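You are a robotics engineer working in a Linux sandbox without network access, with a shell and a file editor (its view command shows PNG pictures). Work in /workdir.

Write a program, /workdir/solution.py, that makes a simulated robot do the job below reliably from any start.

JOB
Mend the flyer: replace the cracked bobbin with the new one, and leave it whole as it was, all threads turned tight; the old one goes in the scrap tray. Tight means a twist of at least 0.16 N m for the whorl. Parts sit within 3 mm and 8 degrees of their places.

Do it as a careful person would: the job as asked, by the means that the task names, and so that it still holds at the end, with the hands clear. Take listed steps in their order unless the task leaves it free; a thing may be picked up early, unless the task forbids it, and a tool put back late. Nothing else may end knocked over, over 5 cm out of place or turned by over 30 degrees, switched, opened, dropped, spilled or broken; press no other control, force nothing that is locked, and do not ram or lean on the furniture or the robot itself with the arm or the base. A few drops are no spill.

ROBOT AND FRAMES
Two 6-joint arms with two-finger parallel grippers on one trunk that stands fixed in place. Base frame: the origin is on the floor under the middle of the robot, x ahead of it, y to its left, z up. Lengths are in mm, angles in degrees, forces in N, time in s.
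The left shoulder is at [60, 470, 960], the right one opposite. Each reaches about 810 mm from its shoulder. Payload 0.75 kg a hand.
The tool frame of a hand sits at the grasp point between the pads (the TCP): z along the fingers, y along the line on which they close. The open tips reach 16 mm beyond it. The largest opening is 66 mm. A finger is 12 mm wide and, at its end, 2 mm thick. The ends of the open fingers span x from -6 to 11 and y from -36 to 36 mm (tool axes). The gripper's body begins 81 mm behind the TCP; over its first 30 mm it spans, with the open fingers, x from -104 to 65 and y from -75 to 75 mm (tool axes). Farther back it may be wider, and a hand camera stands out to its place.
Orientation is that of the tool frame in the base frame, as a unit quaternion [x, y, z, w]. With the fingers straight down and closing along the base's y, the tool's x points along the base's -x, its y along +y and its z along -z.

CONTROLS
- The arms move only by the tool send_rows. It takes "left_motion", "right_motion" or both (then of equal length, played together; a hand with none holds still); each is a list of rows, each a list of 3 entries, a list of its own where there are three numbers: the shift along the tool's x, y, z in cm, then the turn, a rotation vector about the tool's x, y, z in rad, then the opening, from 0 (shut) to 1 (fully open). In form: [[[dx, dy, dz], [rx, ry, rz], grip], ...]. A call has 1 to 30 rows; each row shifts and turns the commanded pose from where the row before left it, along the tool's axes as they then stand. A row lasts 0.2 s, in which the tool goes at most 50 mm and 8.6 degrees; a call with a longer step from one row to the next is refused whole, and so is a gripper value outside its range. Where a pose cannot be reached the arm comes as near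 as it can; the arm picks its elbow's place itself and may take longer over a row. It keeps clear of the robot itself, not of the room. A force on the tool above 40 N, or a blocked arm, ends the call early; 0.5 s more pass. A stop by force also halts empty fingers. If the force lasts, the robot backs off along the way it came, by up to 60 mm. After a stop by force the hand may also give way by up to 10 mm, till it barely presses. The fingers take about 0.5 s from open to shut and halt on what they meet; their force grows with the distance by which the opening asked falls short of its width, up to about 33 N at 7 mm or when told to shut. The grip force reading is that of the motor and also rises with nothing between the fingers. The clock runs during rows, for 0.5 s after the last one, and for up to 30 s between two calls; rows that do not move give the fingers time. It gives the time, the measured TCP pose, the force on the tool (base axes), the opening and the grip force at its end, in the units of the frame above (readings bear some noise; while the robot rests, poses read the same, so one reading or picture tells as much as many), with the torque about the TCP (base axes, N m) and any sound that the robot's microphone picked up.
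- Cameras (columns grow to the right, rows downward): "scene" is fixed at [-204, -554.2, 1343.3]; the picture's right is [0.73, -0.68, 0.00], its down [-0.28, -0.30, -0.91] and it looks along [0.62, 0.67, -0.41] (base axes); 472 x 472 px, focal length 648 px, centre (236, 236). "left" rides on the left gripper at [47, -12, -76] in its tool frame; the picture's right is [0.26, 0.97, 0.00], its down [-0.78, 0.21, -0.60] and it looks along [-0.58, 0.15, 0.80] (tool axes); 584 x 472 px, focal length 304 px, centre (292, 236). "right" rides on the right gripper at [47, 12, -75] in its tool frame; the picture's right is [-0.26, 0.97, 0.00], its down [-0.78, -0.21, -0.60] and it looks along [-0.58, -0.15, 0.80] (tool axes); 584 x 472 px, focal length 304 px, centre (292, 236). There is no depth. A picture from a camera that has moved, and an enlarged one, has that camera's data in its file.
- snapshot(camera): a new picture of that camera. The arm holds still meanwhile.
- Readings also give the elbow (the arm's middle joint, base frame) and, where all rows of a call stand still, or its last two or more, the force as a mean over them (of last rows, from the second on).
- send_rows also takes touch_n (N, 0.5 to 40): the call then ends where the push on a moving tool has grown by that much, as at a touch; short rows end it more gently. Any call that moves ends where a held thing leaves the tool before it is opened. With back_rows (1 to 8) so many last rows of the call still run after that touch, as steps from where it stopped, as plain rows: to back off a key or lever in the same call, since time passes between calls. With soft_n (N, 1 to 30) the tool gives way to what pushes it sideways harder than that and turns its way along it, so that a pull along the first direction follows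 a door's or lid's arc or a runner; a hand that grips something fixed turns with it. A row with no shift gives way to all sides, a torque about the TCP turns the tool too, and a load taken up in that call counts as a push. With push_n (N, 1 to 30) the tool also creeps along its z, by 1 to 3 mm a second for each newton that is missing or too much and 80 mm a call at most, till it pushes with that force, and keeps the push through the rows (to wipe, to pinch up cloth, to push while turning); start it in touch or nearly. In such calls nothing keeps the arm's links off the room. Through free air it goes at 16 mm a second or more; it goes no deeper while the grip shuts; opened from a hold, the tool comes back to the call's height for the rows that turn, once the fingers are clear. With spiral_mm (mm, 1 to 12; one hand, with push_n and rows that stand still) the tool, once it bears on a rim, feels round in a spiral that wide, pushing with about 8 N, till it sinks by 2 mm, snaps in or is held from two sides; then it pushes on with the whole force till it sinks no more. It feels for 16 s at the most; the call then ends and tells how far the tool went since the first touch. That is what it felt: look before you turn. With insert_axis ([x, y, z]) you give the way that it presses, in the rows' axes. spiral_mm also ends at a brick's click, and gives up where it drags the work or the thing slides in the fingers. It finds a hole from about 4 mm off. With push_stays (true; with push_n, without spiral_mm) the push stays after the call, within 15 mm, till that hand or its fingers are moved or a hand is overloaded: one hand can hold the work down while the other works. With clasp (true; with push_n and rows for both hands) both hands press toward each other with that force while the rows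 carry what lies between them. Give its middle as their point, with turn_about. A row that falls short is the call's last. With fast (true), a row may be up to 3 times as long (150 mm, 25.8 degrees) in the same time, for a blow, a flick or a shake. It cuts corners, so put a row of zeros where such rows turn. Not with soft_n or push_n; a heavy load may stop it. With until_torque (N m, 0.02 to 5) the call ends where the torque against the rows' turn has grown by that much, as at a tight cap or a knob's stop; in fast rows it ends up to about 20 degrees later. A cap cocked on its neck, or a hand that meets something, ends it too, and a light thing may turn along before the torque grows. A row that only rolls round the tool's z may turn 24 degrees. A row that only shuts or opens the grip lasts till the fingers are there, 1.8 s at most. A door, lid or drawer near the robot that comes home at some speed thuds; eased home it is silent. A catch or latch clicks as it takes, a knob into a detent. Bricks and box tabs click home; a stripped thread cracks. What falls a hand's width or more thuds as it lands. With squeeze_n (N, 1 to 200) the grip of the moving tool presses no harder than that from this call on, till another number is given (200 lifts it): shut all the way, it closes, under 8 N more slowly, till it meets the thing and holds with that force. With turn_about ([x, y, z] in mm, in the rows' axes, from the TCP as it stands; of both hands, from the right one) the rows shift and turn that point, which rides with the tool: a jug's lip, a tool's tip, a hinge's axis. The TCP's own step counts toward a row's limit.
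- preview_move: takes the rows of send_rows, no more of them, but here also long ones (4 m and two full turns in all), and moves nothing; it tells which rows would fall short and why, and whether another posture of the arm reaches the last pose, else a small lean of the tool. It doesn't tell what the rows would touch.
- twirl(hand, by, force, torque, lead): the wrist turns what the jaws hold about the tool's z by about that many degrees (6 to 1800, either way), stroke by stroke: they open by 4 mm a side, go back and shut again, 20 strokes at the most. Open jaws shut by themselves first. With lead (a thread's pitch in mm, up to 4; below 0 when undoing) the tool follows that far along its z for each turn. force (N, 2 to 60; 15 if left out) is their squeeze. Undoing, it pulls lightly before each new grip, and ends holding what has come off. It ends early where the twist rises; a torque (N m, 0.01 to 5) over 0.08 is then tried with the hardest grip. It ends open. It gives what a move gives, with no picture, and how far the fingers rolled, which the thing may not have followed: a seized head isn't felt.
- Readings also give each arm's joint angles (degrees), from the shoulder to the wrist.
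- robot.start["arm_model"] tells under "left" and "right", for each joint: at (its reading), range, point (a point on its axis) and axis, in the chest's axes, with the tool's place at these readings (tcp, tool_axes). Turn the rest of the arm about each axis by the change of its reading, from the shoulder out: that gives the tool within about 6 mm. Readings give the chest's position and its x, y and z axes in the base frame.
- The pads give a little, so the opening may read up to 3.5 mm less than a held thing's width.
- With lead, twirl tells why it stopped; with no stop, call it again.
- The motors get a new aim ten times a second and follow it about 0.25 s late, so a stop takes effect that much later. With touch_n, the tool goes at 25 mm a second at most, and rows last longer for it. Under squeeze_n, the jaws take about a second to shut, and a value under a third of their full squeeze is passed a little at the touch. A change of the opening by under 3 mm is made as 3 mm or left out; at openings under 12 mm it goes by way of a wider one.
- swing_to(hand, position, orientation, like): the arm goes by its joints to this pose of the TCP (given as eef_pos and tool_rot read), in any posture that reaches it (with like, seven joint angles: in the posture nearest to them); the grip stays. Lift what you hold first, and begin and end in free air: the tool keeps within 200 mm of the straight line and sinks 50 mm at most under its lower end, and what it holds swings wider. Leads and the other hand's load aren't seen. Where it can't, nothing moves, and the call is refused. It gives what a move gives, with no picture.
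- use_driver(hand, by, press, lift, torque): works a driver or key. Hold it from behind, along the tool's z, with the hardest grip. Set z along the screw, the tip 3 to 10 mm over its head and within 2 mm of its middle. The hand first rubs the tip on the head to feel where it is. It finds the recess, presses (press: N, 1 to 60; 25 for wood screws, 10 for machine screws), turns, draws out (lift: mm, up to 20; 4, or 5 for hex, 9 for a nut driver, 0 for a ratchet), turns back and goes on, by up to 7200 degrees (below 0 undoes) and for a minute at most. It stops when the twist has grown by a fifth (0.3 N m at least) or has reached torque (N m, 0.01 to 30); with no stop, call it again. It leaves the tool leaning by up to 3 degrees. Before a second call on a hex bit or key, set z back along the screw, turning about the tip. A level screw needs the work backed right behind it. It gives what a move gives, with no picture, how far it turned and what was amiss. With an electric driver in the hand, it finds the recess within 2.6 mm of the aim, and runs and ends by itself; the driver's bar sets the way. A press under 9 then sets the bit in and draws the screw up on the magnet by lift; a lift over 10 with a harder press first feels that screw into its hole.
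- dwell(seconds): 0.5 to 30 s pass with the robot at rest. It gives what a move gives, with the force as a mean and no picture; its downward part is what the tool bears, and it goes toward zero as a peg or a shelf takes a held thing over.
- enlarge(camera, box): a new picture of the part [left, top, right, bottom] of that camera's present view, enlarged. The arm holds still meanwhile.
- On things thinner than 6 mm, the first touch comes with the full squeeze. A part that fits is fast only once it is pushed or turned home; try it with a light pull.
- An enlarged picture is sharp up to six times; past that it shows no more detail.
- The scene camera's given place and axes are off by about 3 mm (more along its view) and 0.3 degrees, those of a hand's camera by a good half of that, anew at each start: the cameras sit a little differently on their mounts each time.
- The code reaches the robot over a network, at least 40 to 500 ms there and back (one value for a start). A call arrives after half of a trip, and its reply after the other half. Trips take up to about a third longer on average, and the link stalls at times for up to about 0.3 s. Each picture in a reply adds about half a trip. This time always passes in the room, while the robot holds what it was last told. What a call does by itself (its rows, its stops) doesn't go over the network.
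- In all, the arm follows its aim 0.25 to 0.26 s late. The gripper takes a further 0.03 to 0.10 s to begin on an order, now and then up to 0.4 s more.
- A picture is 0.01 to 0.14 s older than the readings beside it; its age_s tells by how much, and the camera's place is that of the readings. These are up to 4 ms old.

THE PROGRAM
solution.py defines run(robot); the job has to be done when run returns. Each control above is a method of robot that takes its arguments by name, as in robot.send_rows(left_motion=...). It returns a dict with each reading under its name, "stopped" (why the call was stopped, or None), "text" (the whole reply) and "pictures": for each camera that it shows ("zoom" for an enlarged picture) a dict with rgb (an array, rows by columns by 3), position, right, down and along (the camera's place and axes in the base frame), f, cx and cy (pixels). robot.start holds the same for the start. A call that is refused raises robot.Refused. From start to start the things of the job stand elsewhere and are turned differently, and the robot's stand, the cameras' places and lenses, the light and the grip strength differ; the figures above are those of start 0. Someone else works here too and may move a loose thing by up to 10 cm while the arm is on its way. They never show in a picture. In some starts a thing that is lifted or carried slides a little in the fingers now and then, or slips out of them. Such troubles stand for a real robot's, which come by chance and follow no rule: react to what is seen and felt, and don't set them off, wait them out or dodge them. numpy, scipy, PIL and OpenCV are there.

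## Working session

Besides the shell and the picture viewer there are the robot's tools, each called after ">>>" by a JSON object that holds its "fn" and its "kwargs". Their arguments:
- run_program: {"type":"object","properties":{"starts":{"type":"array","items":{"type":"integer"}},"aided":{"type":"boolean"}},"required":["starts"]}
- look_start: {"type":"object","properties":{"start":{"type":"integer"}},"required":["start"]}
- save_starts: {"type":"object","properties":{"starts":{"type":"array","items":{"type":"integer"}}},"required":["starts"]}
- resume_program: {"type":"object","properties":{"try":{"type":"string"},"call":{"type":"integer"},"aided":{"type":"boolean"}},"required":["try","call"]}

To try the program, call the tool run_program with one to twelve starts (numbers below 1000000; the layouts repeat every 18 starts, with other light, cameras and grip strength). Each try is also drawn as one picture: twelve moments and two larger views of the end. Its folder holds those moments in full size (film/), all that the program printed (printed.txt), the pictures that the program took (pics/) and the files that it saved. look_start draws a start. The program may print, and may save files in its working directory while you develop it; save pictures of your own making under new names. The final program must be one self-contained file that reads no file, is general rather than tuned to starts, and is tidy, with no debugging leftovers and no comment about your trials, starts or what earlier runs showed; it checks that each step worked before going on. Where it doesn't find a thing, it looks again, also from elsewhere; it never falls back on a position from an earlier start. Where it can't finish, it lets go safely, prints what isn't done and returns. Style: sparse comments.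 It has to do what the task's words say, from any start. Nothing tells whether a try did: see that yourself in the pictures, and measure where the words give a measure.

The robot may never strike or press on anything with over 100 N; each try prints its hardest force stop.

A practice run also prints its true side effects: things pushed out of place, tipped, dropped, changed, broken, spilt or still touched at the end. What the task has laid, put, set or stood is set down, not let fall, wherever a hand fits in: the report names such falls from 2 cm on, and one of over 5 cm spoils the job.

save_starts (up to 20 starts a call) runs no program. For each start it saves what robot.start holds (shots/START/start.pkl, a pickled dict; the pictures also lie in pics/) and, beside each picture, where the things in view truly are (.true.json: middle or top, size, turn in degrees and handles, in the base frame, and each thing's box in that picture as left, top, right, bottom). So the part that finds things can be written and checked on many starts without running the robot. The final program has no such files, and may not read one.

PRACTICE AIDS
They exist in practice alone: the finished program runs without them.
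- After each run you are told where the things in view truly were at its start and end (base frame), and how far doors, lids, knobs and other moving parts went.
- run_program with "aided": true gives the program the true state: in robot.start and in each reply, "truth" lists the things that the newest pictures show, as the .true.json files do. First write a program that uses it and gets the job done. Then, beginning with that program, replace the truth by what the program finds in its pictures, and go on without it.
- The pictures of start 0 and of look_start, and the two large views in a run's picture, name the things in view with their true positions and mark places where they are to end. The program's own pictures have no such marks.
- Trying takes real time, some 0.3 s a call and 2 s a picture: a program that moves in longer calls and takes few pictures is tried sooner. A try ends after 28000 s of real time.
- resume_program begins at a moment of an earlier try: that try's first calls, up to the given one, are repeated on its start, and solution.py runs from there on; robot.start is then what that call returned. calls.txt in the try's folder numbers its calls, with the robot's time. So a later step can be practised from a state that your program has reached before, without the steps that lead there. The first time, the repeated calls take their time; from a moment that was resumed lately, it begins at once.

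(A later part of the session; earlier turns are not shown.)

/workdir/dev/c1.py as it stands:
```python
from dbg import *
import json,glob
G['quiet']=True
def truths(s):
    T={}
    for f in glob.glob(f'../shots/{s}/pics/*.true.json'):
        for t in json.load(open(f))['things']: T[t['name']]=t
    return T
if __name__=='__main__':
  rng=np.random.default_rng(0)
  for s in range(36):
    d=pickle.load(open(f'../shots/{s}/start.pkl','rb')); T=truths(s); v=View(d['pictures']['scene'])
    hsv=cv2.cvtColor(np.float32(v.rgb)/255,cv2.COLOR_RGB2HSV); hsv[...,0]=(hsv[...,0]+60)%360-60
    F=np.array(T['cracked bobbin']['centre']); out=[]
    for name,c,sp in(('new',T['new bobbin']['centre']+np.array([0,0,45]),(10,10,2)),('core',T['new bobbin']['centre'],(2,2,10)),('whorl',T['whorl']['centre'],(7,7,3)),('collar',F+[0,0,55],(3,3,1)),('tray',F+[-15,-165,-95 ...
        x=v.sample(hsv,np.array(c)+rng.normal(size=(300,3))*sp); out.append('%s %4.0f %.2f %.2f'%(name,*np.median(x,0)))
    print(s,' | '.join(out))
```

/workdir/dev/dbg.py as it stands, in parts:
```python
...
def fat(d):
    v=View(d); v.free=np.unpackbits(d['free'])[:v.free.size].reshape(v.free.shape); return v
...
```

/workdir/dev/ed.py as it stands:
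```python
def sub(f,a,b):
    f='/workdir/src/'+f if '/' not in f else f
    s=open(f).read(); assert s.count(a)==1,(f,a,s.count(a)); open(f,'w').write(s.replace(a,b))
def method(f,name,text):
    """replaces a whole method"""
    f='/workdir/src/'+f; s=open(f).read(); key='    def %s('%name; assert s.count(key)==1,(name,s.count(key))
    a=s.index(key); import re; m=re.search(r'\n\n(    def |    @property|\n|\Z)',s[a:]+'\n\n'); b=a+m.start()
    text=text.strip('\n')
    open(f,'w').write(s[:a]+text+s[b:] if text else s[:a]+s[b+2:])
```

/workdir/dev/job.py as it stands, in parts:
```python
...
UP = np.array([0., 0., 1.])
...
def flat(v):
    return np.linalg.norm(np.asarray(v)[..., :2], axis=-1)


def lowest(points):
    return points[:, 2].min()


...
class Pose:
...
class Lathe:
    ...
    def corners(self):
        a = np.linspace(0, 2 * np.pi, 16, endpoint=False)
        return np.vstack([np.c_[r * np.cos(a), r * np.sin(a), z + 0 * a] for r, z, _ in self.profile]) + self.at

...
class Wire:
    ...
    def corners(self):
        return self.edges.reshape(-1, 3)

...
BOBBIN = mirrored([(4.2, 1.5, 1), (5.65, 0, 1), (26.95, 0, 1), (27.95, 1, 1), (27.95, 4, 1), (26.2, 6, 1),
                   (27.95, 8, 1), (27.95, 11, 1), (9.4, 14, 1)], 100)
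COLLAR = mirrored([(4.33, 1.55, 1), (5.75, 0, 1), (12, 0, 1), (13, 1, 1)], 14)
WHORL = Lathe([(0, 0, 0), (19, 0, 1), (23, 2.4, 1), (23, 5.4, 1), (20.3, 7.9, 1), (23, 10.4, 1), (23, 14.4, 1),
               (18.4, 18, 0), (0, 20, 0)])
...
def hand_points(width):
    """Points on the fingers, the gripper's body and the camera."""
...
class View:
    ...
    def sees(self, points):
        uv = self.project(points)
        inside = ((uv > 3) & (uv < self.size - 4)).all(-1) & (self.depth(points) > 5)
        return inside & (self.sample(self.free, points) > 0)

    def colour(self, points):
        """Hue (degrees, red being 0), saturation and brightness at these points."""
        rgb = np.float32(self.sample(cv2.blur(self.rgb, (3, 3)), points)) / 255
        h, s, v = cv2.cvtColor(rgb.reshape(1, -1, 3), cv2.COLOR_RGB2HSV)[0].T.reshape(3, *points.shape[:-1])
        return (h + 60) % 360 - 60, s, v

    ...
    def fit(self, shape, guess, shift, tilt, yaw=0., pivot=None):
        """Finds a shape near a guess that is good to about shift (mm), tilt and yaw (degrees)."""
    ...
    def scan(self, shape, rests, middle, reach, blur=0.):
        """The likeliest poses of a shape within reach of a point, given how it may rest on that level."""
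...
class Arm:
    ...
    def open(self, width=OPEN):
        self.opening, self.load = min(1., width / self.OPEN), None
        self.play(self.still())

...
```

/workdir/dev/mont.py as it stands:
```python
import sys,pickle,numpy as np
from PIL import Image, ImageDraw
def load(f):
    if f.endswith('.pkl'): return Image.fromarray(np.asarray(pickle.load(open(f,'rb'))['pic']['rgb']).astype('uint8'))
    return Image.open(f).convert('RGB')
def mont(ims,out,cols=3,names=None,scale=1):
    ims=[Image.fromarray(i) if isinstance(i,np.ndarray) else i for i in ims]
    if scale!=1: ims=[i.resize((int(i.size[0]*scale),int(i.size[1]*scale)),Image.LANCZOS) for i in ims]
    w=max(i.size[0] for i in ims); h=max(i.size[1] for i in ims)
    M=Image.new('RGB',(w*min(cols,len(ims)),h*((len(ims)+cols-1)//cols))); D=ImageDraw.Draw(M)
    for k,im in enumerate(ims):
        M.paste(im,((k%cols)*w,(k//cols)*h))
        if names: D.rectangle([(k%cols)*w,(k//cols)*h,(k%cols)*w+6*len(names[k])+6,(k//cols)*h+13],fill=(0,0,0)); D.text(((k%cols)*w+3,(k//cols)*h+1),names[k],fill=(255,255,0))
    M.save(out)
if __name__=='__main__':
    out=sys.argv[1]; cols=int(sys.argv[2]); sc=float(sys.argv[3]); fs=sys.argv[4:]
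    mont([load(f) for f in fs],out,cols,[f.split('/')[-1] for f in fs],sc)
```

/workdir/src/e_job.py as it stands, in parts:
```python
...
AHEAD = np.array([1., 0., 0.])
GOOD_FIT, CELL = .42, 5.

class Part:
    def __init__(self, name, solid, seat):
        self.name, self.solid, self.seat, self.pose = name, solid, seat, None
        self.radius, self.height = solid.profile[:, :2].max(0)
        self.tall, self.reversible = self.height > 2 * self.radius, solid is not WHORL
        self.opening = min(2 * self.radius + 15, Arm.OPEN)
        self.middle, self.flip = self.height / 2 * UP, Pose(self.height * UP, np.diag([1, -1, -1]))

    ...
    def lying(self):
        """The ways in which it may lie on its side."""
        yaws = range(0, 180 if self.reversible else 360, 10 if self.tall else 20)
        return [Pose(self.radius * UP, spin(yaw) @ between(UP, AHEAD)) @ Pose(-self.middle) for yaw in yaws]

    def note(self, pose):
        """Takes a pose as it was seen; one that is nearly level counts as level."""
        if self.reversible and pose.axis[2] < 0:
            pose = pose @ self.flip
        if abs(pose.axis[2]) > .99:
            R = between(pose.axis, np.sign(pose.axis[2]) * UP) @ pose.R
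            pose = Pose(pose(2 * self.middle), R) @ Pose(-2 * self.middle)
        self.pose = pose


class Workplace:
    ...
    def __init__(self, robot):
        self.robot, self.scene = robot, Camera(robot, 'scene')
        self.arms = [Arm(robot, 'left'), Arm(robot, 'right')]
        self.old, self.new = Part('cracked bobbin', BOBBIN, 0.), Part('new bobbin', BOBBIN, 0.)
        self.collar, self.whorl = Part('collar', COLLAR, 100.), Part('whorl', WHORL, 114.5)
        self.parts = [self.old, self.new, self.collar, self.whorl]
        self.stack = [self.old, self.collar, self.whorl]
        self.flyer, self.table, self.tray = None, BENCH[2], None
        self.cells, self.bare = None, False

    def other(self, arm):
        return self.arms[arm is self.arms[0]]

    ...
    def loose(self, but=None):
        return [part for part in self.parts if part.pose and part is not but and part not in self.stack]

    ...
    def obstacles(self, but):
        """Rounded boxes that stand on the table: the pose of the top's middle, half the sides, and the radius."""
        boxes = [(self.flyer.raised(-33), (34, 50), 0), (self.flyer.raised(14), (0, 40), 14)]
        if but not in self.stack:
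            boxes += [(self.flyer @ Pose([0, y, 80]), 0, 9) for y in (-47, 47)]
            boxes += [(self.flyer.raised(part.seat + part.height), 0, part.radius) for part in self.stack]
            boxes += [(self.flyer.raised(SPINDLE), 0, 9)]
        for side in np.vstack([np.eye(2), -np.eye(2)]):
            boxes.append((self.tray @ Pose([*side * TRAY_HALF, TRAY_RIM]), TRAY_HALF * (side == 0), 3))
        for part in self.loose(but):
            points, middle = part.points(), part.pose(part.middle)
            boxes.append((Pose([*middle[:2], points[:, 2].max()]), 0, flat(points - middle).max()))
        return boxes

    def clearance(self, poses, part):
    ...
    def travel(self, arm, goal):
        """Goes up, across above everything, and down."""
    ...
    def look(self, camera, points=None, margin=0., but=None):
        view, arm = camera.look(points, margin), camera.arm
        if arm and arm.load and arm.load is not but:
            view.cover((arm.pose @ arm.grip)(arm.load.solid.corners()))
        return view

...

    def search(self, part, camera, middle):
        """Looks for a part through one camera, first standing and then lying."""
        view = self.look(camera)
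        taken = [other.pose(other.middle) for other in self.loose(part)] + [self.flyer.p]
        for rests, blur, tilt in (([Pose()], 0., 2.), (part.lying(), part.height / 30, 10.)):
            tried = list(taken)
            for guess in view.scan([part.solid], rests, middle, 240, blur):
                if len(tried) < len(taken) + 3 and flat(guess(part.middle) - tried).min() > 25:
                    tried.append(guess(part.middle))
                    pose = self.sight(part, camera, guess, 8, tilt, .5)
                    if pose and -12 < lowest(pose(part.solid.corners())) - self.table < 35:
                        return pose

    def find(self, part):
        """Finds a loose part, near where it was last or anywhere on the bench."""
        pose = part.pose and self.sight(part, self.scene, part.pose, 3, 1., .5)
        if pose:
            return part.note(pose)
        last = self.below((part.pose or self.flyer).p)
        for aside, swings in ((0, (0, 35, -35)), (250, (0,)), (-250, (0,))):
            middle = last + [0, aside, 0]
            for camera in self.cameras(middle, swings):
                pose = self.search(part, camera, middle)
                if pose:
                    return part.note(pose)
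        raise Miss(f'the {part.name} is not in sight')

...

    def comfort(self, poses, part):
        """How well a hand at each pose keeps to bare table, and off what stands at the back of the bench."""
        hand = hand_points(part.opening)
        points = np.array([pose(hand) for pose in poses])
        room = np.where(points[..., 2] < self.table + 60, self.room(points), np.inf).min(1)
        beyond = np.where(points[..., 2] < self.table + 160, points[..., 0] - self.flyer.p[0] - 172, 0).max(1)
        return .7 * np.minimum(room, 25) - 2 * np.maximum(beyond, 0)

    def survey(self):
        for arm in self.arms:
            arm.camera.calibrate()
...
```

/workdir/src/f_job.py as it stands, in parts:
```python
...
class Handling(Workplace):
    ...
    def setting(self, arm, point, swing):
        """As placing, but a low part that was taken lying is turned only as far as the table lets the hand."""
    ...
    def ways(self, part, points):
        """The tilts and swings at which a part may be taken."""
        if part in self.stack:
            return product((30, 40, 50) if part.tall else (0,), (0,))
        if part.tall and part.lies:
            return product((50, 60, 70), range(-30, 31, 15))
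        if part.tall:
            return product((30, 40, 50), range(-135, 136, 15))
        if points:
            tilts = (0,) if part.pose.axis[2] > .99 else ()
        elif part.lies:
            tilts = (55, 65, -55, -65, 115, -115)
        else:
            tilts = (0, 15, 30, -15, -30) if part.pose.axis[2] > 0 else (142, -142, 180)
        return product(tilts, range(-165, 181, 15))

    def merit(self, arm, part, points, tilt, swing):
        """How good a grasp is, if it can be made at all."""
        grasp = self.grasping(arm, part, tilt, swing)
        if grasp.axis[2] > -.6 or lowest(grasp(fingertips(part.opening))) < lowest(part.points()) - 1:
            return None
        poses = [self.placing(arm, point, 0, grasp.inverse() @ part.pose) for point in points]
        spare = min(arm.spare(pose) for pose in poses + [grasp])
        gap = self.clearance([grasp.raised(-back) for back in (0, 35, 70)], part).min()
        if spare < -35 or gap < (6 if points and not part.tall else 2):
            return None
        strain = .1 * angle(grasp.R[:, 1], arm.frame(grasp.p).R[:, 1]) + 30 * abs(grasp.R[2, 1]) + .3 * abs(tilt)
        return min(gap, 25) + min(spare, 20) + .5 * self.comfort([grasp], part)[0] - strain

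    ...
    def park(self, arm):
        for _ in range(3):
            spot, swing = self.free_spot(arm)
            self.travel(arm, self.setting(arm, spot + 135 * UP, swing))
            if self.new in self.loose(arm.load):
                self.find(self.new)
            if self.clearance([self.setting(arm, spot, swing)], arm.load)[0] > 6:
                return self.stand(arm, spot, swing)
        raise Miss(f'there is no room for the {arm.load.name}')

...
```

>>> {"fn": "run_program", "kwargs": {"starts": [2,13,4,9,14,5], "aided": true}}

```text
start 2: the program ran to its end; ended at 445 s after 243 calls; force stops 0; side effects: flyer old was dropped, not set down; picture: runs/031_start2/film.png
truly, at the start (base frame, mm): new bobbin middle [560.0, 189.0, 830.0], turned -139.0 degrees; leather collar middle [430.0, 160.0, 945.0], turned -90.0 degrees; whorl middle [430.0, 160.0, 963.0], turned -90.0 degrees; cracked bobbin middle [430.0, 160.0, 888.0], turned -90.0 degrees; scrap tray inside top [415.0, -5.0, 784.0], turned -90.0 degrees; cake of yarn middle [440.0, -305.0, 807.0], turned -90.0 degrees
truly, at the end (base frame, mm): new bobbin middle [430.0, 160.0, 888.0], turned -153.0 degrees; whorl middle [450.0, 358.0, 790.0], turned 13.0 degrees; cracked bobbin middle [402.0, -1.0, 811.0], turned 173.0 degrees; scrap tray inside top [415.0, -5.0, 784.0], turned -90.0 degrees
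truly, parts that move: yarn winder crank turns from 0 (shut) to 360 (open) degrees: 0 at the start, 0 to 0 on the way, 0 at the end; fourth handwork table drawer slides from 0 (shut) to 340 (open) mm: 0 at the start, 0 to 0 on the way, 0 at the end
Trying again: dropped for practice.
Trying again: dropped for practice.
Trying again: dropped for practice.
Trying again: dropped for practice.
Trying again: the collar is not where it was.
Trying again: the collar is not where it was.
Trying again: the collar is not where it was.
Trying again: the collar is not where it was.
GIVE UP the collar is not where it was

start 13: the program ran to its end; ended at 885 s after 542 calls; force stops 0; side effects: flyer bobbin on the floor; picture: runs/031_start13/film.png
truly, at the start (base frame, mm): new bobbin middle [395.0, -6.0, 830.0], turned 129.0 degrees; leather collar middle [430.0, -90.0, 945.0], turned -90.0 degrees; whorl middle [430.0, -90.0, 963.0], turned -90.0 degrees; cracked bobbin middle [430.0, -90.0, 888.0], turned -90.0 degrees; scrap tray inside top [415.0, -255.0, 784.0], turned -90.0 degrees; scrap tray middle [415.0, -255.0, 795.0], turned -90.0 degrees; cake of yarn middle [480.0, -435.0, 807.0], turned -90.0 degrees; yarn winder crank middle [650.0, -315.0, 882.0], turned to 0.0 degrees (shut 0.0, open 360.0); woven place mat middle [510.0, 224.0, 781.0], its own corners [[661.0, 168.0, 781.0], [660.0, 170.0, 783.0], [363.0, 172.0, 783.0], [361.0, 171.0, 781.0]], 52% lying open; cake of yarn middle [440.0, -555.0, 807.0], turned -90.0 degrees
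truly, at the end (base frame, mm): leather collar middle [471.0, -356.0, 787.0], turned -88.0 degrees; whorl middle [389.0, -466.0, 790.0], turned -40.0 degrees; cracked bobbin middle [431.0, -90.0, 888.0], turned -176.0 degrees; scrap tray inside top [414.0, -252.0, 784.0], turned -90.0 degrees
truly, parts that move: yarn winder crank turns from 0 (shut) to 360 (open) degrees: 0 at the start, 0 to 0 on the way, 0 at the end; fourth handwork table drawer slides from 0 (shut) to 340 (open) mm: 0 at the start, 0 to 0 on the way, 0 at the end; fifth handwork table drawer slides from 0 (shut) to 340 (open) mm: 0 at the start, 0 to 0 on the way, 0 at the end; last handwork table drawer slides from 0 (shut) to 340 (open) mm: 0 at the start, 0 to 0 on the way, 0 at the end
Trying again: dropped for practice.
Trying again: dropped for practice.
Trying again: dropped for practice.
Trying again: dropped for practice.
Trying again: the new bobbin is not in sight.
Trying again: the new bobbin is not where it was.
Trying again: dropped for practice.
Trying again: the collar is not where it was.
Trying again: the collar is not where it was.
Trying again: the collar is not where it was.
GIVE UP the collar is not where it was

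start 4: the program ran to its end; ended at 562 s after 349 calls; force stops 0; side effects: none; picture: runs/031_start4/film.png
truly, at the start (base frame, mm): new bobbin middle [558.0, 207.0, 830.0], turned 14.0 degrees; leather collar middle [430.0, 160.0, 945.0], turned -90.0 degrees; whorl middle [430.0, 160.0, 963.0], turned -90.0 degrees; cracked bobbin middle [430.0, 160.0, 888.0], turned -90.0 degrees; scrap tray inside top [415.0, -5.0, 784.0], turned -90.0 degrees; scrap tray middle [415.0, -5.0, 795.0], turned -90.0 degrees; cake of yarn middle [480.0, -185.0, 807.0], turned -90.0 degrees; yarn winder crank middle [650.0, -65.0, 882.0], turned to 0.0 degrees (shut 0.0, open 360.0); cake of yarn middle [440.0, -305.0, 807.0], turned -90.0 degrees
truly, at the end (base frame, mm): new bobbin middle [430.0, 160.0, 888.0], turned -95.0 degrees; whorl middle [427.0, 245.0, 790.0], turned 25.0 degrees; cracked bobbin middle [420.0, -5.0, 834.0], turned -85.0 degrees; scrap tray inside top [415.0, -5.0, 784.0], turned -90.0 degrees
truly, parts that move: yarn winder crank turns from 0 (shut) to 360 (open) degrees: 0 at the start, 0 to 0 on the way, 0 at the end; fifth handwork table drawer slides from 0 (shut) to 340 (open) mm: 0 at the start, 0 to 0 on the way, 0 at the end; fourth handwork table drawer slides from 0 (shut) to 340 (open) mm: 0 at the start, 0 to 0 on the way, 0 at the end; last handwork table drawer slides from 0 (shut) to 340 (open) mm: 0 at the start, 0 to 0 on the way, 0 at the end
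Trying again: dropped for practice.
Trying again: dropped for practice.
Trying again: dropped for practice.
Trying again: dropped for practice.
Trying again: the new bobbin is not where it was set down.
Trying again: the collar is not where it was.
Trying again: the collar is not where it was.
Trying again: the collar is not where it was.
Trying again: the collar is not where it was.
GIVE UP the collar is not where it was

start 9: the program ran to its end; ended at 307 s after 194 calls; force stops 9, the hardest at 56 N; side effects: flyer collar is still touched; picture: runs/031_start9/film.png
truly, at the start (base frame, mm): new bobbin middle [406.0, 194.0, 830.0], turned 91.0 degrees; leather collar middle [430.0, 60.0, 945.0], turned -90.0 degrees; whorl middle [430.0, 60.0, 963.0], turned -90.0 degrees; cracked bobbin middle [430.0, 60.0, 888.0], turned -90.0 degrees; scrap tray inside top [415.0, -105.0, 784.0], turned -90.0 degrees; scrap tray middle [415.0, -105.0, 795.0], turned -90.0 degrees; cake of yarn middle [480.0, -285.0, 807.0], turned -90.0 degrees; woven place mat middle [510.0, 374.0, 781.0], its own corners [[661.0, 318.0, 781.0], [660.0, 320.0, 783.0], [363.0, 322.0, 783.0], [361.0, 321.0, 781.0]], 52% lying open
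truly, at the end (base frame, mm): new bobbin middle [406.0, 194.0, 830.0], turned 91.0 degrees; leather collar middle [452.0, 473.0, 830.0], turned 55.0 degrees; whorl middle [553.0, 268.0, 790.0], turned 49.0 degrees; cracked bobbin middle [430.0, 60.0, 888.0], turned -91.0 degrees; scrap tray inside top [415.0, -105.0, 784.0], turned -90.0 degrees; woven place mat middle [510.0, 374.0, 781.0], its own corners [[661.0, 318.0, 781.0], [660.0, 320.0, 783.0], [363.0, 322.0, 783.0], [361.0, 321.0, 781.0]], 52% lying open; cone of yarn middle [710.0, 240.0, 871.0], turned -90.0 degrees; rag shuttle middle [370.0, 830.0, 787.0], turned -90.0 degrees
truly, parts that move: yarn winder crank turns from 0 (shut) to 360 (open) degrees: 0 at the start, 0 to 0 on the way, 0 at the end; fifth handwork table drawer slides from 0 (shut) to 340 (open) mm: 0 at the start, 0 to 0 on the way, 0 at the end; fourth handwork table drawer slides from 0 (shut) to 340 (open) mm: 0 at the start, 0 to 0 on the way, 0 at the end
Trying again: dropped for practice.
Trying again: dropped for practice.
Trying again: the left arm stopped in row 10 (left hand): the force on the tool passed its limit at 45 N (the readings are from after the stop); the commanded pose is now the measured one.
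Trying again: the left arm stopped in row 10 (left hand): the force on the tool passed its limit at 49 N (the readings are from after the stop); the commanded pose is now the measured one.
Trying again: the left arm stopped in row 11 (left hand): the force on the tool passed its limit at 51 N (the readings are from after the stop); the commanded pose is now the measured one.
GIVE UP the left arm stopped in row 11 (left hand): the force on the tool passed its limit at 45 N (the readings are from after the stop); the commanded pose is now the measured one
Trying again: the left arm stopped in row 11 (left hand): the force on the tool passed its limit at 51 N (the readings are from after the stop); the commanded pose is now the measured one.
Trying again: the left arm stopped in row 11 (left hand): the force on the tool passed its limit at 45 N (the readings are from after the stop); the commanded pose is now the measured one.
Trying again: the left arm stopped in row 11 (left hand): the force on the tool passed its limit at 56 N (the readings are from after the stop); the commanded pose is now the measured one.
Trying again: the left arm stopped in row 11 (left hand): the force on the tool passed its limit at 47 N (the readings are from after the stop); the commanded pose is now the measured one.
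NOT CLEAR the left arm stopped in row 11 (left hand): the force on the tool passed its limit at 46 N (the readings are from after the stop); the commanded pose is now the measured one

start 14: the program ran to its end; ended at 350 s after 236 calls; force stops 0; side effects: none; picture: runs/031_start14/film.png
truly, at the start (base frame, mm): new bobbin middle [534.0, 238.0, 830.0], turned 157.0 degrees; leather collar middle [430.0, 160.0, 945.0], turned -90.0 degrees; whorl middle [430.0, 160.0, 963.0], turned -90.0 degrees; cracked bobbin middle [430.0, 160.0, 888.0], turned -90.0 degrees; scrap tray inside top [415.0, -5.0, 784.0], turned -90.0 degrees; scrap tray middle [415.0, -5.0, 795.0], turned -90.0 degrees; cake of yarn middle [480.0, -185.0, 807.0], turned -90.0 degrees; cake of yarn middle [440.0, -305.0, 807.0], turned -90.0 degrees; yarn winder crank middle [650.0, -65.0, 882.0], turned to 0.0 degrees (shut 0.0, open 360.0)
truly, at the end (base frame, mm): new bobbin middle [621.0, 229.0, 807.0], turned -86.0 degrees; leather collar middle [400.0, 15.0, 891.0], turned -68.0 degrees; whorl middle [418.0, 331.0, 790.0], turned -36.0 degrees; cracked bobbin middle [420.0, 2.0, 834.0], turned -51.0 degrees; scrap tray inside top [415.0, -5.0, 784.0], turned -90.0 degrees
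truly, parts that move: yarn winder crank turns from 0 (shut) to 360 (open) degrees: 0 at the start, 0 to 0 on the way, 0 at the end; fifth handwork table drawer slides from 0 (shut) to 340 (open) mm: 0 at the start, 0 to 0 on the way, 0 at the end; fourth handwork table drawer slides from 0 (shut) to 340 (open) mm: 0 at the start, 0 to 0 on the way, 0 at the end; last handwork table drawer slides from 0 (shut) to 340 (open) mm: 0 at the start, 0 to 0 on the way, 0 at the end
Trying again: dropped for practice.
Trying again: dropped for practice.
Trying again: dropped for practice.
Trying again: dropped for practice.
Trying again: no hand can get at the new bobbin.
Trying again: no hand can get at the new bobbin.
Trying again: no hand can get at the new bobbin.
GIVE UP no hand can get at the new bobbin

start 5: the program ran to its end; ended at 920 s after 516 calls; force stops 0; side effects: flyer whorl on the floor; picture: runs/031_start5/film.png
truly, at the start (base frame, mm): new bobbin middle [471.0, 244.0, 830.0], turned 177.0 degrees; leather collar middle [430.0, 110.0, 945.0], turned -90.0 degrees; whorl middle [430.0, 110.0, 963.0], turned -90.0 degrees; cracked bobbin middle [430.0, 110.0, 888.0], turned -90.0 degrees; scrap tray inside top [415.0, -55.0, 784.0], turned -90.0 degrees; cake of yarn middle [440.0, -355.0, 807.0], turned -90.0 degrees
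truly, at the end (base frame, mm): new bobbin middle [471.0, 244.0, 830.0], turned 177.0 degrees; leather collar middle [430.0, 110.0, 945.0], turned -90.0 degrees; cracked bobbin middle [430.0, 110.0, 888.0], turned -90.0 degrees; scrap tray inside top [415.0, -55.0, 784.0], turned -90.0 degrees
truly, parts that move: yarn winder crank turns from 0 (shut) to 360 (open) degrees: 0 at the start, 0 to 0 on the way, 0 at the end; fourth handwork table drawer slides from 0 (shut) to 340 (open) mm: 0 at the start, 0 to 0 on the way, 0 at the end; fifth handwork table drawer slides from 0 (shut) to 340 (open) mm: 0 at the start, 0 to 0 on the way, 0 at the end
Trying again: dropped for practice.
Trying again: the whorl is not in sight.
Trying again: the whorl is not in sight.
Trying again: the whorl is not in sight.
GIVE UP the whorl is not in sight
```

```bash
cd /workdir; for s in 2 13 4 9 14 5; do echo "== $s"; grep -h "DROP\|< find \|< stand\|< plan\|< seated True\|! .*\(sight\|was\|get at\)" runs/031_start$s/log.txt | uniq -f2 | cut -c1-125 | head -34; done
```

```text
== 2
[21 38s] < find [559.82 190.71 829.51] [-0. -0.  1.] ([560.0, 189.0, 830.0], -139.0, 0)
[57 120s] < find [559.81 190.76 829.48] [-0. -0.  1.] ([560.0, 189.0, 830.0], -139.0, 0)
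[60 124s] DROP whorl at [464.54 339.84 844.29]
[75 148s] < find [449.84 363.   787.2 ] [0. 0. 1.] ([450.0, 358.0, 790.0], 13.0, 0)
[75 148s] < plan ('left', (0, 0))
[91 176s] DROP collar at [382.37 309.56 995.55]
[111 198s] < find [227.23 420.82 793.8 ] [0.94 0.34 0.  ] ([394.0, 272.0, 787.0], -48.0, 0)
[112 198s] < plan ('left', (30, 0))
[126 230s] DROP cracked bobbin at [415.69  16.12 994.94]
[145 253s] < find [401.23   1.48 809.54] [0.13 0.99 0.  ] ([402.0, -1.0, 811.0], 173.0, 90)
[146 253s] < plan ('left', (30, 0))
[166 301s] DROP new bobbin at [429.69 159.69 978.07]
[176 317s] < seated True
[176 317s] < plan None
[176 317s] < plan ('left', (55, 0))
[180 328s] ! aimed the collar is not where it was
[180 328s] ! take the collar is not where it was
[191 347s] < find [227.24 420.83 793.84] [-0.94 -0.34  0.  ] ([394.0, 272.0, 787.0], -48.0, 0)
[191 347s] < plan None
[191 347s] < plan ('left', (55, 0))
[195 355s] ! aimed the collar is not where it was
[195 355s] ! take the collar is not where it was
[206 375s] < find [227.26 420.75 793.76] [-0.94 -0.34  0.  ] ([394.0, 272.0, 787.0], -48.0, 0)
[206 375s] < plan None
[206 375s] < plan ('left', (55, 0))
[210 382s] ! aimed the collar is not where it was
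[210 382s] ! take the collar is not where it was
[221 402s] < find [227.38 420.41 793.04] [-0.94 -0.34  0.  ] ([394.0, 272.0, 787.0], -48.0, 0)
[221 402s] < plan None
[221 402s] < plan ('left', (55, 0))
[225 410s] ! aimed the collar is not where it was
[225 410s] ! take the collar is not where it was
[236 430s] < find [227.32 420.61 793.57] [-0.94 -0.34  0.  ] ([394.0, 272.0, 787.0], -48.0, 0)
[236 430s] < plan None
== 13
[21 34s] < find [396.65 -11.35 830.74] [ 0. -0.  1.] ([395.0, -6.0, 830.0], 129.0, 0)
[63 121s] DROP whorl at [ 415.99 -261.88  998.81]
[86 155s] < find [ 423.43 -253.54  793.01] [0. 0. 1.] ([416.0, -236.0, 794.0], -6.0, 0)
[86 155s] < plan ('right', (0, 0))
[102 180s] < find [396.67 -11.43 830.69] [ 0. -0.  1.] ([395.0, -6.0, 830.0], 129.0, 0)
[110 191s] < stand [ 389.9  -472.62  791.63] [ 0. -0.  1.] ([389.0, -466.0, 790.0], -40.0, 0)
[110 191s] < plan ('right', (0, 0))
[127 216s] DROP collar at [ 478.25 -341.4   995.76]
[142 236s] < find [ 399.72 -263.16  791.65] [0. 0. 1.] ([398.0, -256.0, 791.0], -37.0, 0)
[142 236s] < plan ('right', (0, -15))
[160 266s] < find [396.68 -11.46 830.68] [ 0. -0.  1.] ([395.0, -6.0, 830.0], 129.0, 0)
[167 276s] < stand [ 481.8  -366.77  789.23] [ 0. -0.  1.] ([480.0, -360.0, 787.0], 71.0, 0)
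[168 276s] < plan ('right', (30, 0))
[180 296s] DROP cracked bobbin at [431.05 -96.16 912.73]
[189 307s] < seated True
[190 307s] < plan ('right', (30, 0))
[210 340s] < stand [ 414.08 -261.4   834.26] [-0. -0.  1.] ([412.0, -256.0, 834.0], -106.0, 0)
[210 340s] < plan ('left', (50, 15))
[223 363s] DROP new bobbin at [ 429.47  -95.57 1000.3 ]
[336 544s] ! find the new bobbin is not in sight
[336 544s] ! locate the new bobbin is not in sight
[395 654s] < find [ 416.47 -271.04  849.32] [ 0. -0.  1.] ([465.0, -123.0, 30.0], 68.0, 86)
[395 654s] < plan ('right', (30, 75))
[401 666s] ! aimed the new bobbin is not where it was
[401 666s] ! take the new bobbin is not where it was
[415 686s] < find [ 430.29 -287.17  835.19] [ 0. -0.  1.] ([465.0, -123.0, 30.0], 68.0, 86)
[415 686s] < plan ('right', (30, 90))
[454 746s] < seated True
[454 746s] < plan ('right', (0, -75))
[470 774s] DROP collar at [ 462.68 -289.    996.62]
[490 794s] < find [ 498.96 -349.59  794.21] [-0.96 -0.28  0.  ] ([471.0, -356.0, 787.0], -88.0, 180)
[490 794s] < plan None
[490 794s] < plan ('right', (65, 0))
[494 806s] ! aimed the collar is not where it was
== 4
[21 34s] < find [558.13 199.22 833.91] [ 0. -0.  1.] ([558.0, 207.0, 830.0], 14.0, 0)
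[66 125s] DROP whorl at [424.14 267.96 998.88]
[89 158s] < find [421.19 237.42 790.76] [-0. -0.  1.] ([427.0, 245.0, 790.0], 25.0, 0)
[89 158s] < plan ('left', (0, 0))
[105 181s] DROP collar at [435.94 329.44 998.54]
[124 200s] < find [373.63 371.68 798.2 ] [-0.96 -0.26  0.  ] ([394.0, 274.0, 787.0], -42.0, 0)
[125 200s] < plan ('left', (30, 0))
[139 228s] DROP cracked bobbin at [428.48 154.05 984.89]
[148 240s] < seated True
[149 240s] < plan ('left', (30, 0))
[169 273s] < stand [417.69 -14.03 839.13] [ 0. -0.  1.] ([420.0, -5.0, 834.0], -85.0, 0)
[169 273s] < plan ('left', (50, -30))
[191 309s] DROP new bobbin at [430.17 150.87 984.5 ]
[211 330s] ! stand the new bobbin is not where it was set down
[211 330s] ! park the new bobbin is not where it was set down
[211 330s] ! let_go the new bobbin is not where it was set down
[228 356s] < find [462.81 335.8  810.18] [-0.34 -0.94  0.  ] ([464.0, 342.0, 807.0], -20.0, 90)
[228 356s] < plan ('left', (60, 0))
[274 434s] < seated True
[274 434s] < plan None
[274 434s] < plan ('left', (55, 0))
[279 447s] ! aimed the collar is not where it was
[279 447s] ! take the collar is not where it was
[290 466s] < find [374.91 371.78 798.04] [-0.97 -0.26  0.  ] ([394.0, 274.0, 787.0], -42.0, 0)
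[290 466s] < plan None
[290 466s] < plan ('left', (55, 0))
[294 473s] ! aimed the collar is not where it was
[294 473s] ! take the collar is not where it was
[305 491s] < find [374.98 371.66 798.12] [-0.97 -0.26  0.  ] ([394.0, 274.0, 787.0], -42.0, 0)
[305 491s] < plan None
[305 491s] < plan ('left', (55, 0))
[309 498s] ! aimed the collar is not where it was
[309 498s] ! take the collar is not where it was
[327 517s] < find [374.02 375.23 796.34] [-0.97 -0.26  0.  ] ([394.0, 274.0, 787.0], -42.0, 0)
== 9
[22 34s] < find [402.68 193.29 826.05] [-0. -0.  1.] ([406.0, 194.0, 830.0], 91.0, 0)
[72 130s] DROP whorl at [505.1  253.05 914.19]
[95 163s] < find [556.7  271.35 788.04] [-0. -0.  1.] ([553.0, 268.0, 790.0], 49.0, 0)
[95 163s] < plan ('left', (0, 0))
[109 181s] DROP collar at [430.25  55.66 974.56]
[119 193s] < seated True
[119 193s] < plan ('left', (0, 0))
[135 221s] < find [402.65 193.34 826.02] [-0. -0.  1.] ([406.0, 194.0, 830.0], 91.0, 0)
[142 231s] < find [402.64 193.36 826.01] [-0. -0.  1.] ([406.0, 194.0, 830.0], 91.0, 0)
[149 241s] < find [402.66 193.33 826.02] [-0. -0.  1.] ([406.0, 194.0, 830.0], 91.0, 0)
[156 251s] < find [402.66 193.34 826.02] [-0. -0.  1.] ([406.0, 194.0, 830.0], 91.0, 0)
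[163 261s] < find [402.67 193.32 826.03] [-0. -0.  1.] ([406.0, 194.0, 830.0], 91.0, 0)
[170 272s] < find [402.65 193.34 826.02] [-0. -0.  1.] ([406.0, 194.0, 830.0], 91.0, 0)
[177 282s] < find [402.67 193.32 826.03] [-0. -0.  1.] ([406.0, 194.0, 830.0], 91.0, 0)
[184 292s] < find [402.65 193.35 826.01] [-0. -0.  1.] ([406.0, 194.0, 830.0], 91.0, 0)
[191 302s] < find [402.65 193.35 826.02] [-0. -0.  1.] ([406.0, 194.0, 830.0], 91.0, 0)
== 14
[21 34s] < find [534.56 240.39 831.42] [0. 0. 1.] ([534.0, 238.0, 830.0], 157.0, 0)
[60 114s] DROP whorl at [417.42 343.8  959.58]
[83 144s] < find [421.55 344.69 791.84] [ 0. -0.  1.] ([418.0, 331.0, 790.0], -36.0, 0)
[83 144s] < plan ('left', (0, 0))
[98 164s] DROP collar at [410.25 205.88 994.32]
[125 193s] < find [690.66 -38.31 791.16] [0.63 0.78 0.  ] ([422.0, 182.0, 945.0], -106.0, 0)
[126 193s] < plan ('left', (30, 0))
[137 215s] DROP cracked bobbin at [432.23 162.02 915.55]
[146 226s] < seated True
[147 226s] < plan ('left', (30, 0))
[166 256s] < stand [415.94   4.07 836.65] [ 0. -0.  1.] ([420.0, 2.0, 834.0], -51.0, 0)
[166 256s] < plan ('left', (30, -45))
[180 277s] DROP new bobbin at [529.68 250.06 946.38]
[201 297s] < find [620.8  232.15 808.2 ] [1.   0.07 0.  ] ([621.0, 229.0, 807.0], -86.0, 90)
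[201 297s] < plan None
[201 297s] ! take no hand can get at the new bobbin
[212 318s] < find [620.85 232.03 808.14] [1.   0.07 0.  ] ([621.0, 229.0, 807.0], -86.0, 90)
[212 318s] < plan None
[212 318s] ! take no hand can get at the new bobbin
[223 333s] < find [620.84 232.03 808.13] [1.   0.07 0.  ] ([621.0, 229.0, 807.0], -86.0, 90)
[223 333s] < plan None
[223 333s] ! take no hand can get at the new bobbin
[234 347s] < find [620.84 232.04 808.14] [1.   0.07 0.  ] ([621.0, 229.0, 807.0], -86.0, 90)
[234 347s] < plan None
[234 347s] ! take no hand can get at the new bobbin
== 5
[21 33s] < find [471.64 246.2  833.69] [ 0. -0.  1.] ([471.0, 244.0, 830.0], 177.0, 0)
[63 116s] DROP whorl at [ 410.3   172.33 1001.52]
[177 315s] ! find the whorl is not in sight
[177 315s] ! locate the whorl is not in sight
[289 512s] ! find the whorl is not in sight
[289 512s] ! locate the whorl is not in sight
[401 712s] ! find the whorl is not in sight
[401 712s] ! locate the whorl is not in sight
[513 904s] ! find the whorl is not in sight
[513 904s] ! locate the whorl is not in sight
```

```bash
cd /workdir && for x in "2 1[01][0-9]" "4 1[12][0-9]" "14 1[12][0-9]" "13 4[89][0-9]"; do set -- $x; echo "== $1"; grep " f$2_" runs/031_start$1/log.txt | grep "solids 1 " | tail -n +1 | head -14 | cut -c1-80; done
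```

```text
== 2
[100 188s] f100_31 solids 1 score 0.17 p [426.3  156.45 938.57] d [-3.88 -4.56 -
[104 198s] f104_33 solids 1 score 0.17 p [377.81 308.09 997.12] d [-4.33 -1.06  
[106 198s] f106_34 solids 1 score 0.27 p [318.35 492.61 787.  ] d [-0.07  3.11  
[107 198s] f107_35 solids 1 score 0.18 p [556.73 367.64 783.44] d [0.2  0.07 3.7
[108 198s] f108_36 solids 1 score 0.27 p [422.63 213.4  779.49] d [ 2.93  1.33 -
[109 198s] f109_37 solids 1 score 0.42 p [618.96 389.52 799.65] d [-3.61  2.77  
[110 198s] f110_38 solids 1 score 0.50 p [213.82 558.98 799.34] d [2.61 3.52 6.6
[111 198s] f111_39 solids 1 score 0.52 p [220.65 418.41 793.79] d [-2.87 -0.18  
[112 198s] f112_40 solids 1 score 0.83 p [412.79  -3.93 778.19] d [-0.21  0.81 -
== 4
[114 192s] f114_35 solids 1 score 0.14 p [428.12 148.62 943.79] d [-2.28 -3.27  
[118 200s] f118_37 solids 1 score 0.12 p [ 436.63  331.43 1006.48] d [0.16 2.02 
[120 200s] f120_38 solids 1 score 0.27 p [421.37 199.83 790.01] d [1.18 6.   5.5
[121 200s] f121_39 solids 1 score 0.25 p [312.06 468.25 790.39] d [-1.72  1.23  
[122 200s] f122_40 solids 1 score 0.14 p [638.79 502.39 784.95] d [-1.69 -0.11  
[123 200s] f123_41 solids 1 score 0.41 p [675.66 361.49 801.41] d [14.76  0.68  
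[124 200s] f124_42 solids 1 score 0.53 p [366.88 369.84 798.23] d [10.13  3.99  
[125 200s] f125_43 solids 1 score 0.88 p [413.37 -11.46 781.36] d [-0.16  0.42 -
== 14
[111 184s] f111_37 solids 1 score 0.11 p [417.56 207.54 996.5 ] d [6.98 1.65 2.1
[113 184s] f113_38 solids 1 score 0.20 p [446.16  92.05 782.16] d [-0.41  2.15  
[114 184s] f114_39 solids 1 score 0.18 p [460.99  39.49 769.43] d [ -2.7    2.55
[115 184s] f115_40 solids 1 score 0.11 p [597.36  67.58 784.28] d [-0.59 -1.12  
[116 184s] f116_41 solids 1 score 0.38 p [493.19 -13.64 799.98] d [ 1.87 -1.54  
[117 184s] f117_42 solids 1 score 0.37 p [486.79   6.44 806.75] d [ 2.8  -5.71 1
[118 184s] f118_43 solids 1 score 0.34 p [461.95  84.05 801.96] d [ 0.39 -0.68  
[121 193s] f121_44 solids 1 score 0.30 p [655.37  23.56 778.67] d [ 7.76 -1.58 -
[122 193s] f122_45 solids 1 score 0.23 p [580.78  23.16 779.52] d [-3.15  1.29 -
[123 193s] f123_46 solids 1 score 0.22 p [477.22 171.04 774.34] d [ 1.19 -5.78 -
[124 193s] f124_47 solids 1 score 0.27 p [549.32 143.33 795.93] d [4.93 3.33 1.0
[125 193s] f125_48 solids 1 score 0.58 p [686.23 -43.74 791.14] d [-1.32  2.65 -
[126 193s] f126_49 solids 1 score 0.61 p [416.18   4.09 780.97] d [ 0.48  0.28 -
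== 13
[483 794s] f483_218 solids 1 score 0.14 p [ 466.81 -286.3   991.42] d [ 4.02  2.
[485 794s] f485_219 solids 1 score 0.30 p [ 446.44 -163.09  780.  ] d [-0.86 -1.
[486 794s] f486_220 solids 1 score 0.19 p [ 282.16 -412.79  776.58] d [-0.46  1.
[487 794s] f487_221 solids 1 score 0.23 p [ 455.31 -308.96  777.94] d [ 0.3   0.
[488 794s] f488_222 solids 1 score 0.46 p [279.09 -46.84 791.14] d [ 0.71 -1.9  
[489 794s] f489_223 solids 1 score 0.45 p [ 455.76 -151.46  799.84] d [-0.44  1.
[490 794s] f490_224 solids 1 score 0.58 p [ 492.24 -351.55  794.22] d [-2.87  0.
[494 806s] f494_225 solids 1 score 0.05 p [ 489.48 -364.84  799.76] d [ -2.75 -1
```

```bash
cd /workdir && python3 dev/mont.py /tmp/m.png 3 .7 runs/031_start2/f111_39.jpg runs/031_start4/f124_42.jpg runs/031_start14/f125_48.jpg runs/031_start13/f490_224.jpg $(ls runs/031_start13/f142*.jpg | head -1) $(ls runs/031_start2/f145*.jpg | head -1); grep -h "STOP\|free_spot (" runs/031_start9/log.txt | head -4 | cut -c1-140; grep -h " f142\| f086\| f145" runs/031_start13/log.txt runs/031_start2/log.txt | cut -c1-90
```

```text
[70 124s] < free_spot (array([507.81, 253.37, 776.89]), 135)
[132 212s] < free_spot (array([432.81, 463.37, 776.89]), 90)
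[137 224s] STOP stopped in row 10 (left hand): the force on the tool passed its limit at 45 N (the readings are from after the stop); the co
[140 226s] < free_spot (array([432.81, 463.37, 776.89]), 90)
[86 155s] f086_28 solids 1 score 0.85 p [ 423.53 -253.96  783.02] d [-1.16 -0.95  2.69] ro
[142 236s] f142_45 solids 1 score 0.85 p [ 399.76 -263.2   784.65] d [-2.9  10.18  4.33] r
[86 166s] f086_27 solids 10 score 0.65 p [430.4  160.88 837.43] d [ 0.23 -0.13 -0.24] rot 
[142 253s] f142_50 solids 1 score 0.13 p [631.09 208.35 778.14] d [10.62  2.42 -1.53] rot 
[145 253s] f145_53 solids 1 score 0.75 p [394.93 -48.12 809.5 ] d [ 4.24 -1.84  1.88] rot 
```

View /tmp/m.png

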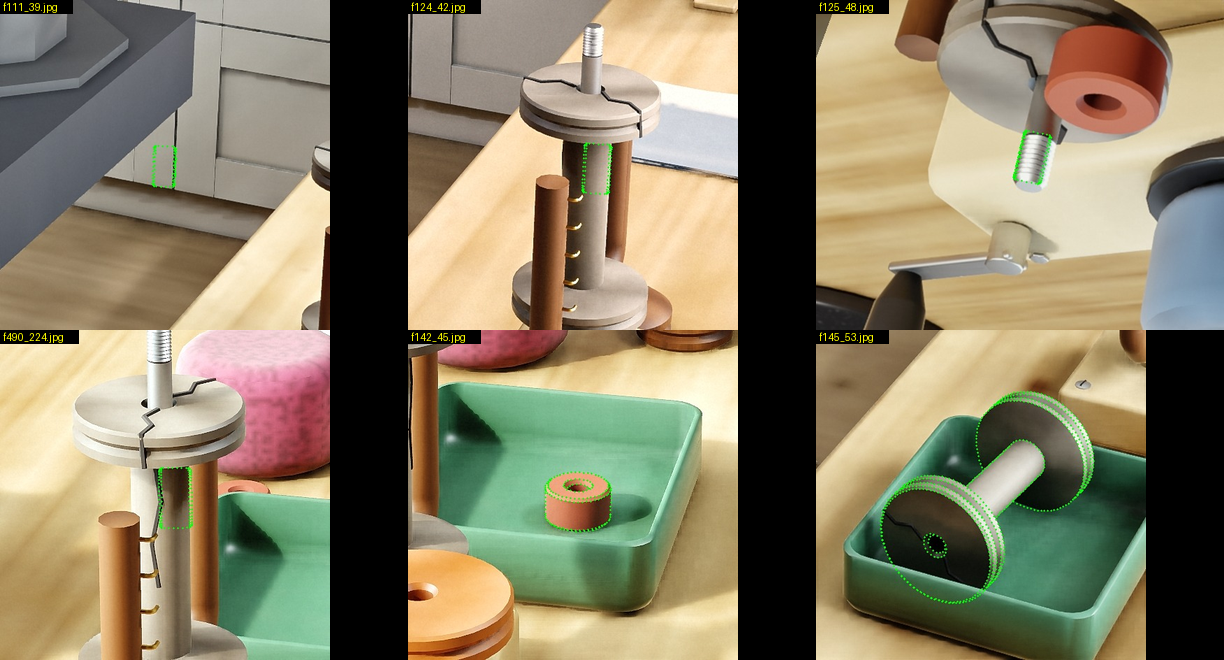

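```bash
cd /workdir/dev && cat > t3.py <<'E'
from c1 import *
out={}
for f in glob.glob('../runs/03[01]_*/f*.fit')+glob.glob('../runs/028_*/f*.fit'):
    d=pickle.load(open(f,'rb'))
    if 'shape' not in d or len(d['shape'])!=1 or not isinstance(d['shape'][0],Lathe) or d['fit'].score<.62: continue
    s=d['shape'][0]; h=s.profile[:,1].max(); v=fat(d['view']); P=d['fit'].pose
    c=s.corners(); c=c[flat(c)>6]; X=P(c*[.7,.7,.9]+[0,0,.05*h]); X=X[v.sees(X)]
    if len(X)<10: continue
    H,S,V=v.colour(X); k={14:'collar',20:'whorl',100:'bobbin'}[int(h)]
    if k=='bobbin': k='new' if np.median(S)>.33 else 'old'
    out.setdefault(k,[]).append((np.median(H),np.median(S),np.mean((H>-5)&(H<23)&(S>.3)),np.mean((H>5)&(H<35)&(S>.3)),np.mean((H>5)&(H<38)&(S>.45)),np.mean(S<.27)))
for k,a in out.items():
    a=np.array(a); print(k,len(a)); print(np.percentile(a,[0,2,50,98,100],axis=0))
E
python3 t3.py
```

```text
new 198
[[13.66  0.34  0.02  0.5   0.36  0.  ]
 [16.77  0.37  0.08  0.55  0.45  0.  ]
 [22.92  0.66  0.38  0.81  0.71  0.16]
 [32.49  0.89  0.86  1.    0.96  0.42]
 [35.    0.92  0.92  1.    0.98  0.47]]
whorl 117
[[18.39  0.32  0.    0.51  0.15  0.  ]
 [19.04  0.32  0.    0.53  0.18  0.  ]
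 [23.92  0.5   0.27  0.78  0.6   0.19]
 [29.55  0.66  0.69  0.98  0.88  0.44]
 [30.    0.72  0.79  1.    0.93  0.46]]
collar 127
[[ 8.37  0.38  0.8   0.78  0.23  0.  ]
 [ 8.51  0.4   0.82  0.83  0.31  0.  ]
 [13.09  0.54  1.    0.98  0.95  0.  ]
 [18.81  0.69  1.    1.    1.    0.16]
 [19.02  0.81  1.    1.    1.    0.17]]
old 51
[[ 16.73   0.03   0.     0.     0.     0.38]
 [ 22.12   0.03   0.     0.01   0.     0.39]
 [ 41.17   0.1    0.     0.15   0.09   0.8 ]
 [190.     0.3    0.27   0.5    0.42   0.98]
 [214.92   0.32   0.31   0.56   0.42   0.98]]
```

```bash
cd /workdir && cat > /tmp/e5.py <<'E'
import sys; sys.path.insert(0,'dev')
from ed import *
sub('e_job.py','''    def __init__(self, name, solid, seat):
        self.name, self.solid, self.seat, self.pose = name, solid, seat, None
''','''    def __init__(self, name, solid, seat, hues, saturations):
        self.name, self.solid, self.seat, self.pose = name, solid, seat, None
        self.colours = np.array([hues, saturations]).T
''')
sub('e_job.py','''    def note(self, pose):
        """Takes a pose as it''','''    def has_colour(self, view, pose):
        points = self.solid.corners()
        points = pose((points[flat(points) > 6] - self.middle) * [.7, .7, .9] + self.middle)
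        points = points[view.sees(points)]
        colour = np.median(view.colour(points)[:2], 1) if len(points) else np.nan
        return (self.colours[0] <= colour).all() and (colour <= self.colours[1]).all()

    def note(self, pose):
        """Takes a pose as it''')
sub('e_job.py','''        self.old, self.new = Part('cracked bobbin', BOBBIN, 0.), Part('new bobbin', BOBBIN, 0.)
        self.collar, self.whorl = Part('collar', COLLAR, 100.), Part('whorl', WHORL, 114.5)
''','''        self.old = Part('cracked bobbin', BOBBIN, 0., (-60, 300), (0, .36))
        self.new = Part('new bobbin', BOBBIN, 0., (8, 40), (.3, 1))
        self.collar = Part('collar', COLLAR, 100., (-5, 24), (.28, 1))
        self.whorl = Part('whorl', WHORL, 114.5, (10, 36), (.24, 1))
''')
method('e_job.py','sight','''
    def sight(self, part, camera, guess, shift, tilt, strict=False):
        """The part's pose, if it shows near the guess."""
        view = self.look(camera, guess(part.solid.corners()), 2.5 * shift + 2, part)
        pose, score = view.fit([part.solid], guess, shift, tilt, tilt * flat(guess.axis), guess(part.middle))
        if score > (SURE_FIT if strict else GOOD_FIT) and (not strict or part.has_colour(view, pose)):
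            return pose
''')
sub('e_job.py','GOOD_FIT, CELL = .42, 5.','GOOD_FIT, SURE_FIT, CELL = .42, .52, 5.')
method('e_job.py','search','''
    def search(self, part, camera, middle):
        """Looks for a part through one camera: standing, lying, or come to rest on the flyer."""
        view, shape = self.look(camera), [part.solid]
        scans = [(view.scan(shape, [Pose()], middle, 240), 2., 3),
                 (view.scan(shape, part.lying(), middle, 240, part.height / 30), 10., 3)]
        if not part.tall:
            levels = [Pose(-33 * UP)] + [Pose(100 * UP)] * bool(self.stack)
            scans.insert(1, (view.scan(shape, levels, self.flyer.p, 0), 4., 2))
        taken = [other.pose(other.middle) for other in self.loose(part)] + [self.flyer.p]
        for guesses, tilt, most in scans:
            tried = []
            for guess in guesses:
                place = guess(part.middle)
                if len(tried) < most and flat(place - (taken + tried)).min() > 15 and part.has_colour(view, guess):
                    tried.append(place)
                    pose = self.sight(part, camera, guess, 8, tilt, True)
                    if pose and flat(pose(part.middle) - taken).min() > 15:
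                        return pose
''')
sub('e_job.py',"self.sight(part, self.scene, part.pose, 3, 1., .5)","self.sight(part, self.scene, part.pose, 3, 1., True)")
sub('e_job.py','''        return boxes
''','''        foot = lowest(but.points()) if but in self.loose() and not any(arm.load is but for arm in self.arms) else 0
        return [box for box in boxes if box[0].p[2] > foot + 8]
''')
method('e_job.py','comfort','''
    def comfort(self, poses, part):
        """How well a hand at each pose keeps to bare table, and off what stands at the bench's back and ends."""
        hand = hand_points(part.opening)
        points = np.array([pose(hand) for pose in poses])
        room = np.where(points[..., 2] < self.table + 60, self.room(points), np.inf).min(1)
        offsets = points - self.flyer.p
        beyond = np.maximum(offsets[..., 0] - 172, np.abs(offsets[..., 1]) - 420) * (points[..., 2] < self.table + 160)
        return .7 * np.minimum(room, 25) - 2 * np.maximum(beyond.max(1), 0)
''')
sub('f_job.py','''            self.travel(arm, self.setting(arm, spot + 135 * UP, swing))
''','''            self.bare[flat(self.cells - spot) < 10] = 0
            self.travel(arm, self.setting(arm, spot + 135 * UP, swing))
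''')
sub('f_job.py',"return product((50, 60, 70), range(-30, 31, 15))","return chain(product((50, 60, 70, 80), range(-45, 46, 15)), product((-50, -60, -70), range(135, 226, 15)))")
sub('f_job.py',"+ .3 * abs(tilt)\n","+ .3 * abs(tilt)\n")
E
python3 /tmp/e5.py; python3 dev/build.py; cd dev; cat > t4.py <<'E'
# replay searches offline on stored whole pictures: how well does scan + colour rank the true place?
from p3 import *
from PIL import Image
def pic(run,n):
    f=glob.glob(f'../runs/{run}/pics/{n}_*.json')[0]; j=json.load(open(f)); return j,f
print(pic('031_start2','021')[0])
E
python3 t4.py | cut -c1-600
```

```text
Traceback (most recent call last):
  File "/workdir/dev/t4.py", line 6, in <module>
    print(pic('031_start2','021')[0])
          ~~~^^^^^^^^^^^^^^^^^^^^
  File "/workdir/dev/t4.py", line 5, in pic
    f=glob.glob(f'../runs/{run}/pics/{n}_*.json')[0]; j=json.load(open(f)); return j,f
      ~~~~~~~~~~~~~~~~~~~~~~~~~~~~~~~~~~~~~~~~~~~^^^
IndexError: list index out of range
```

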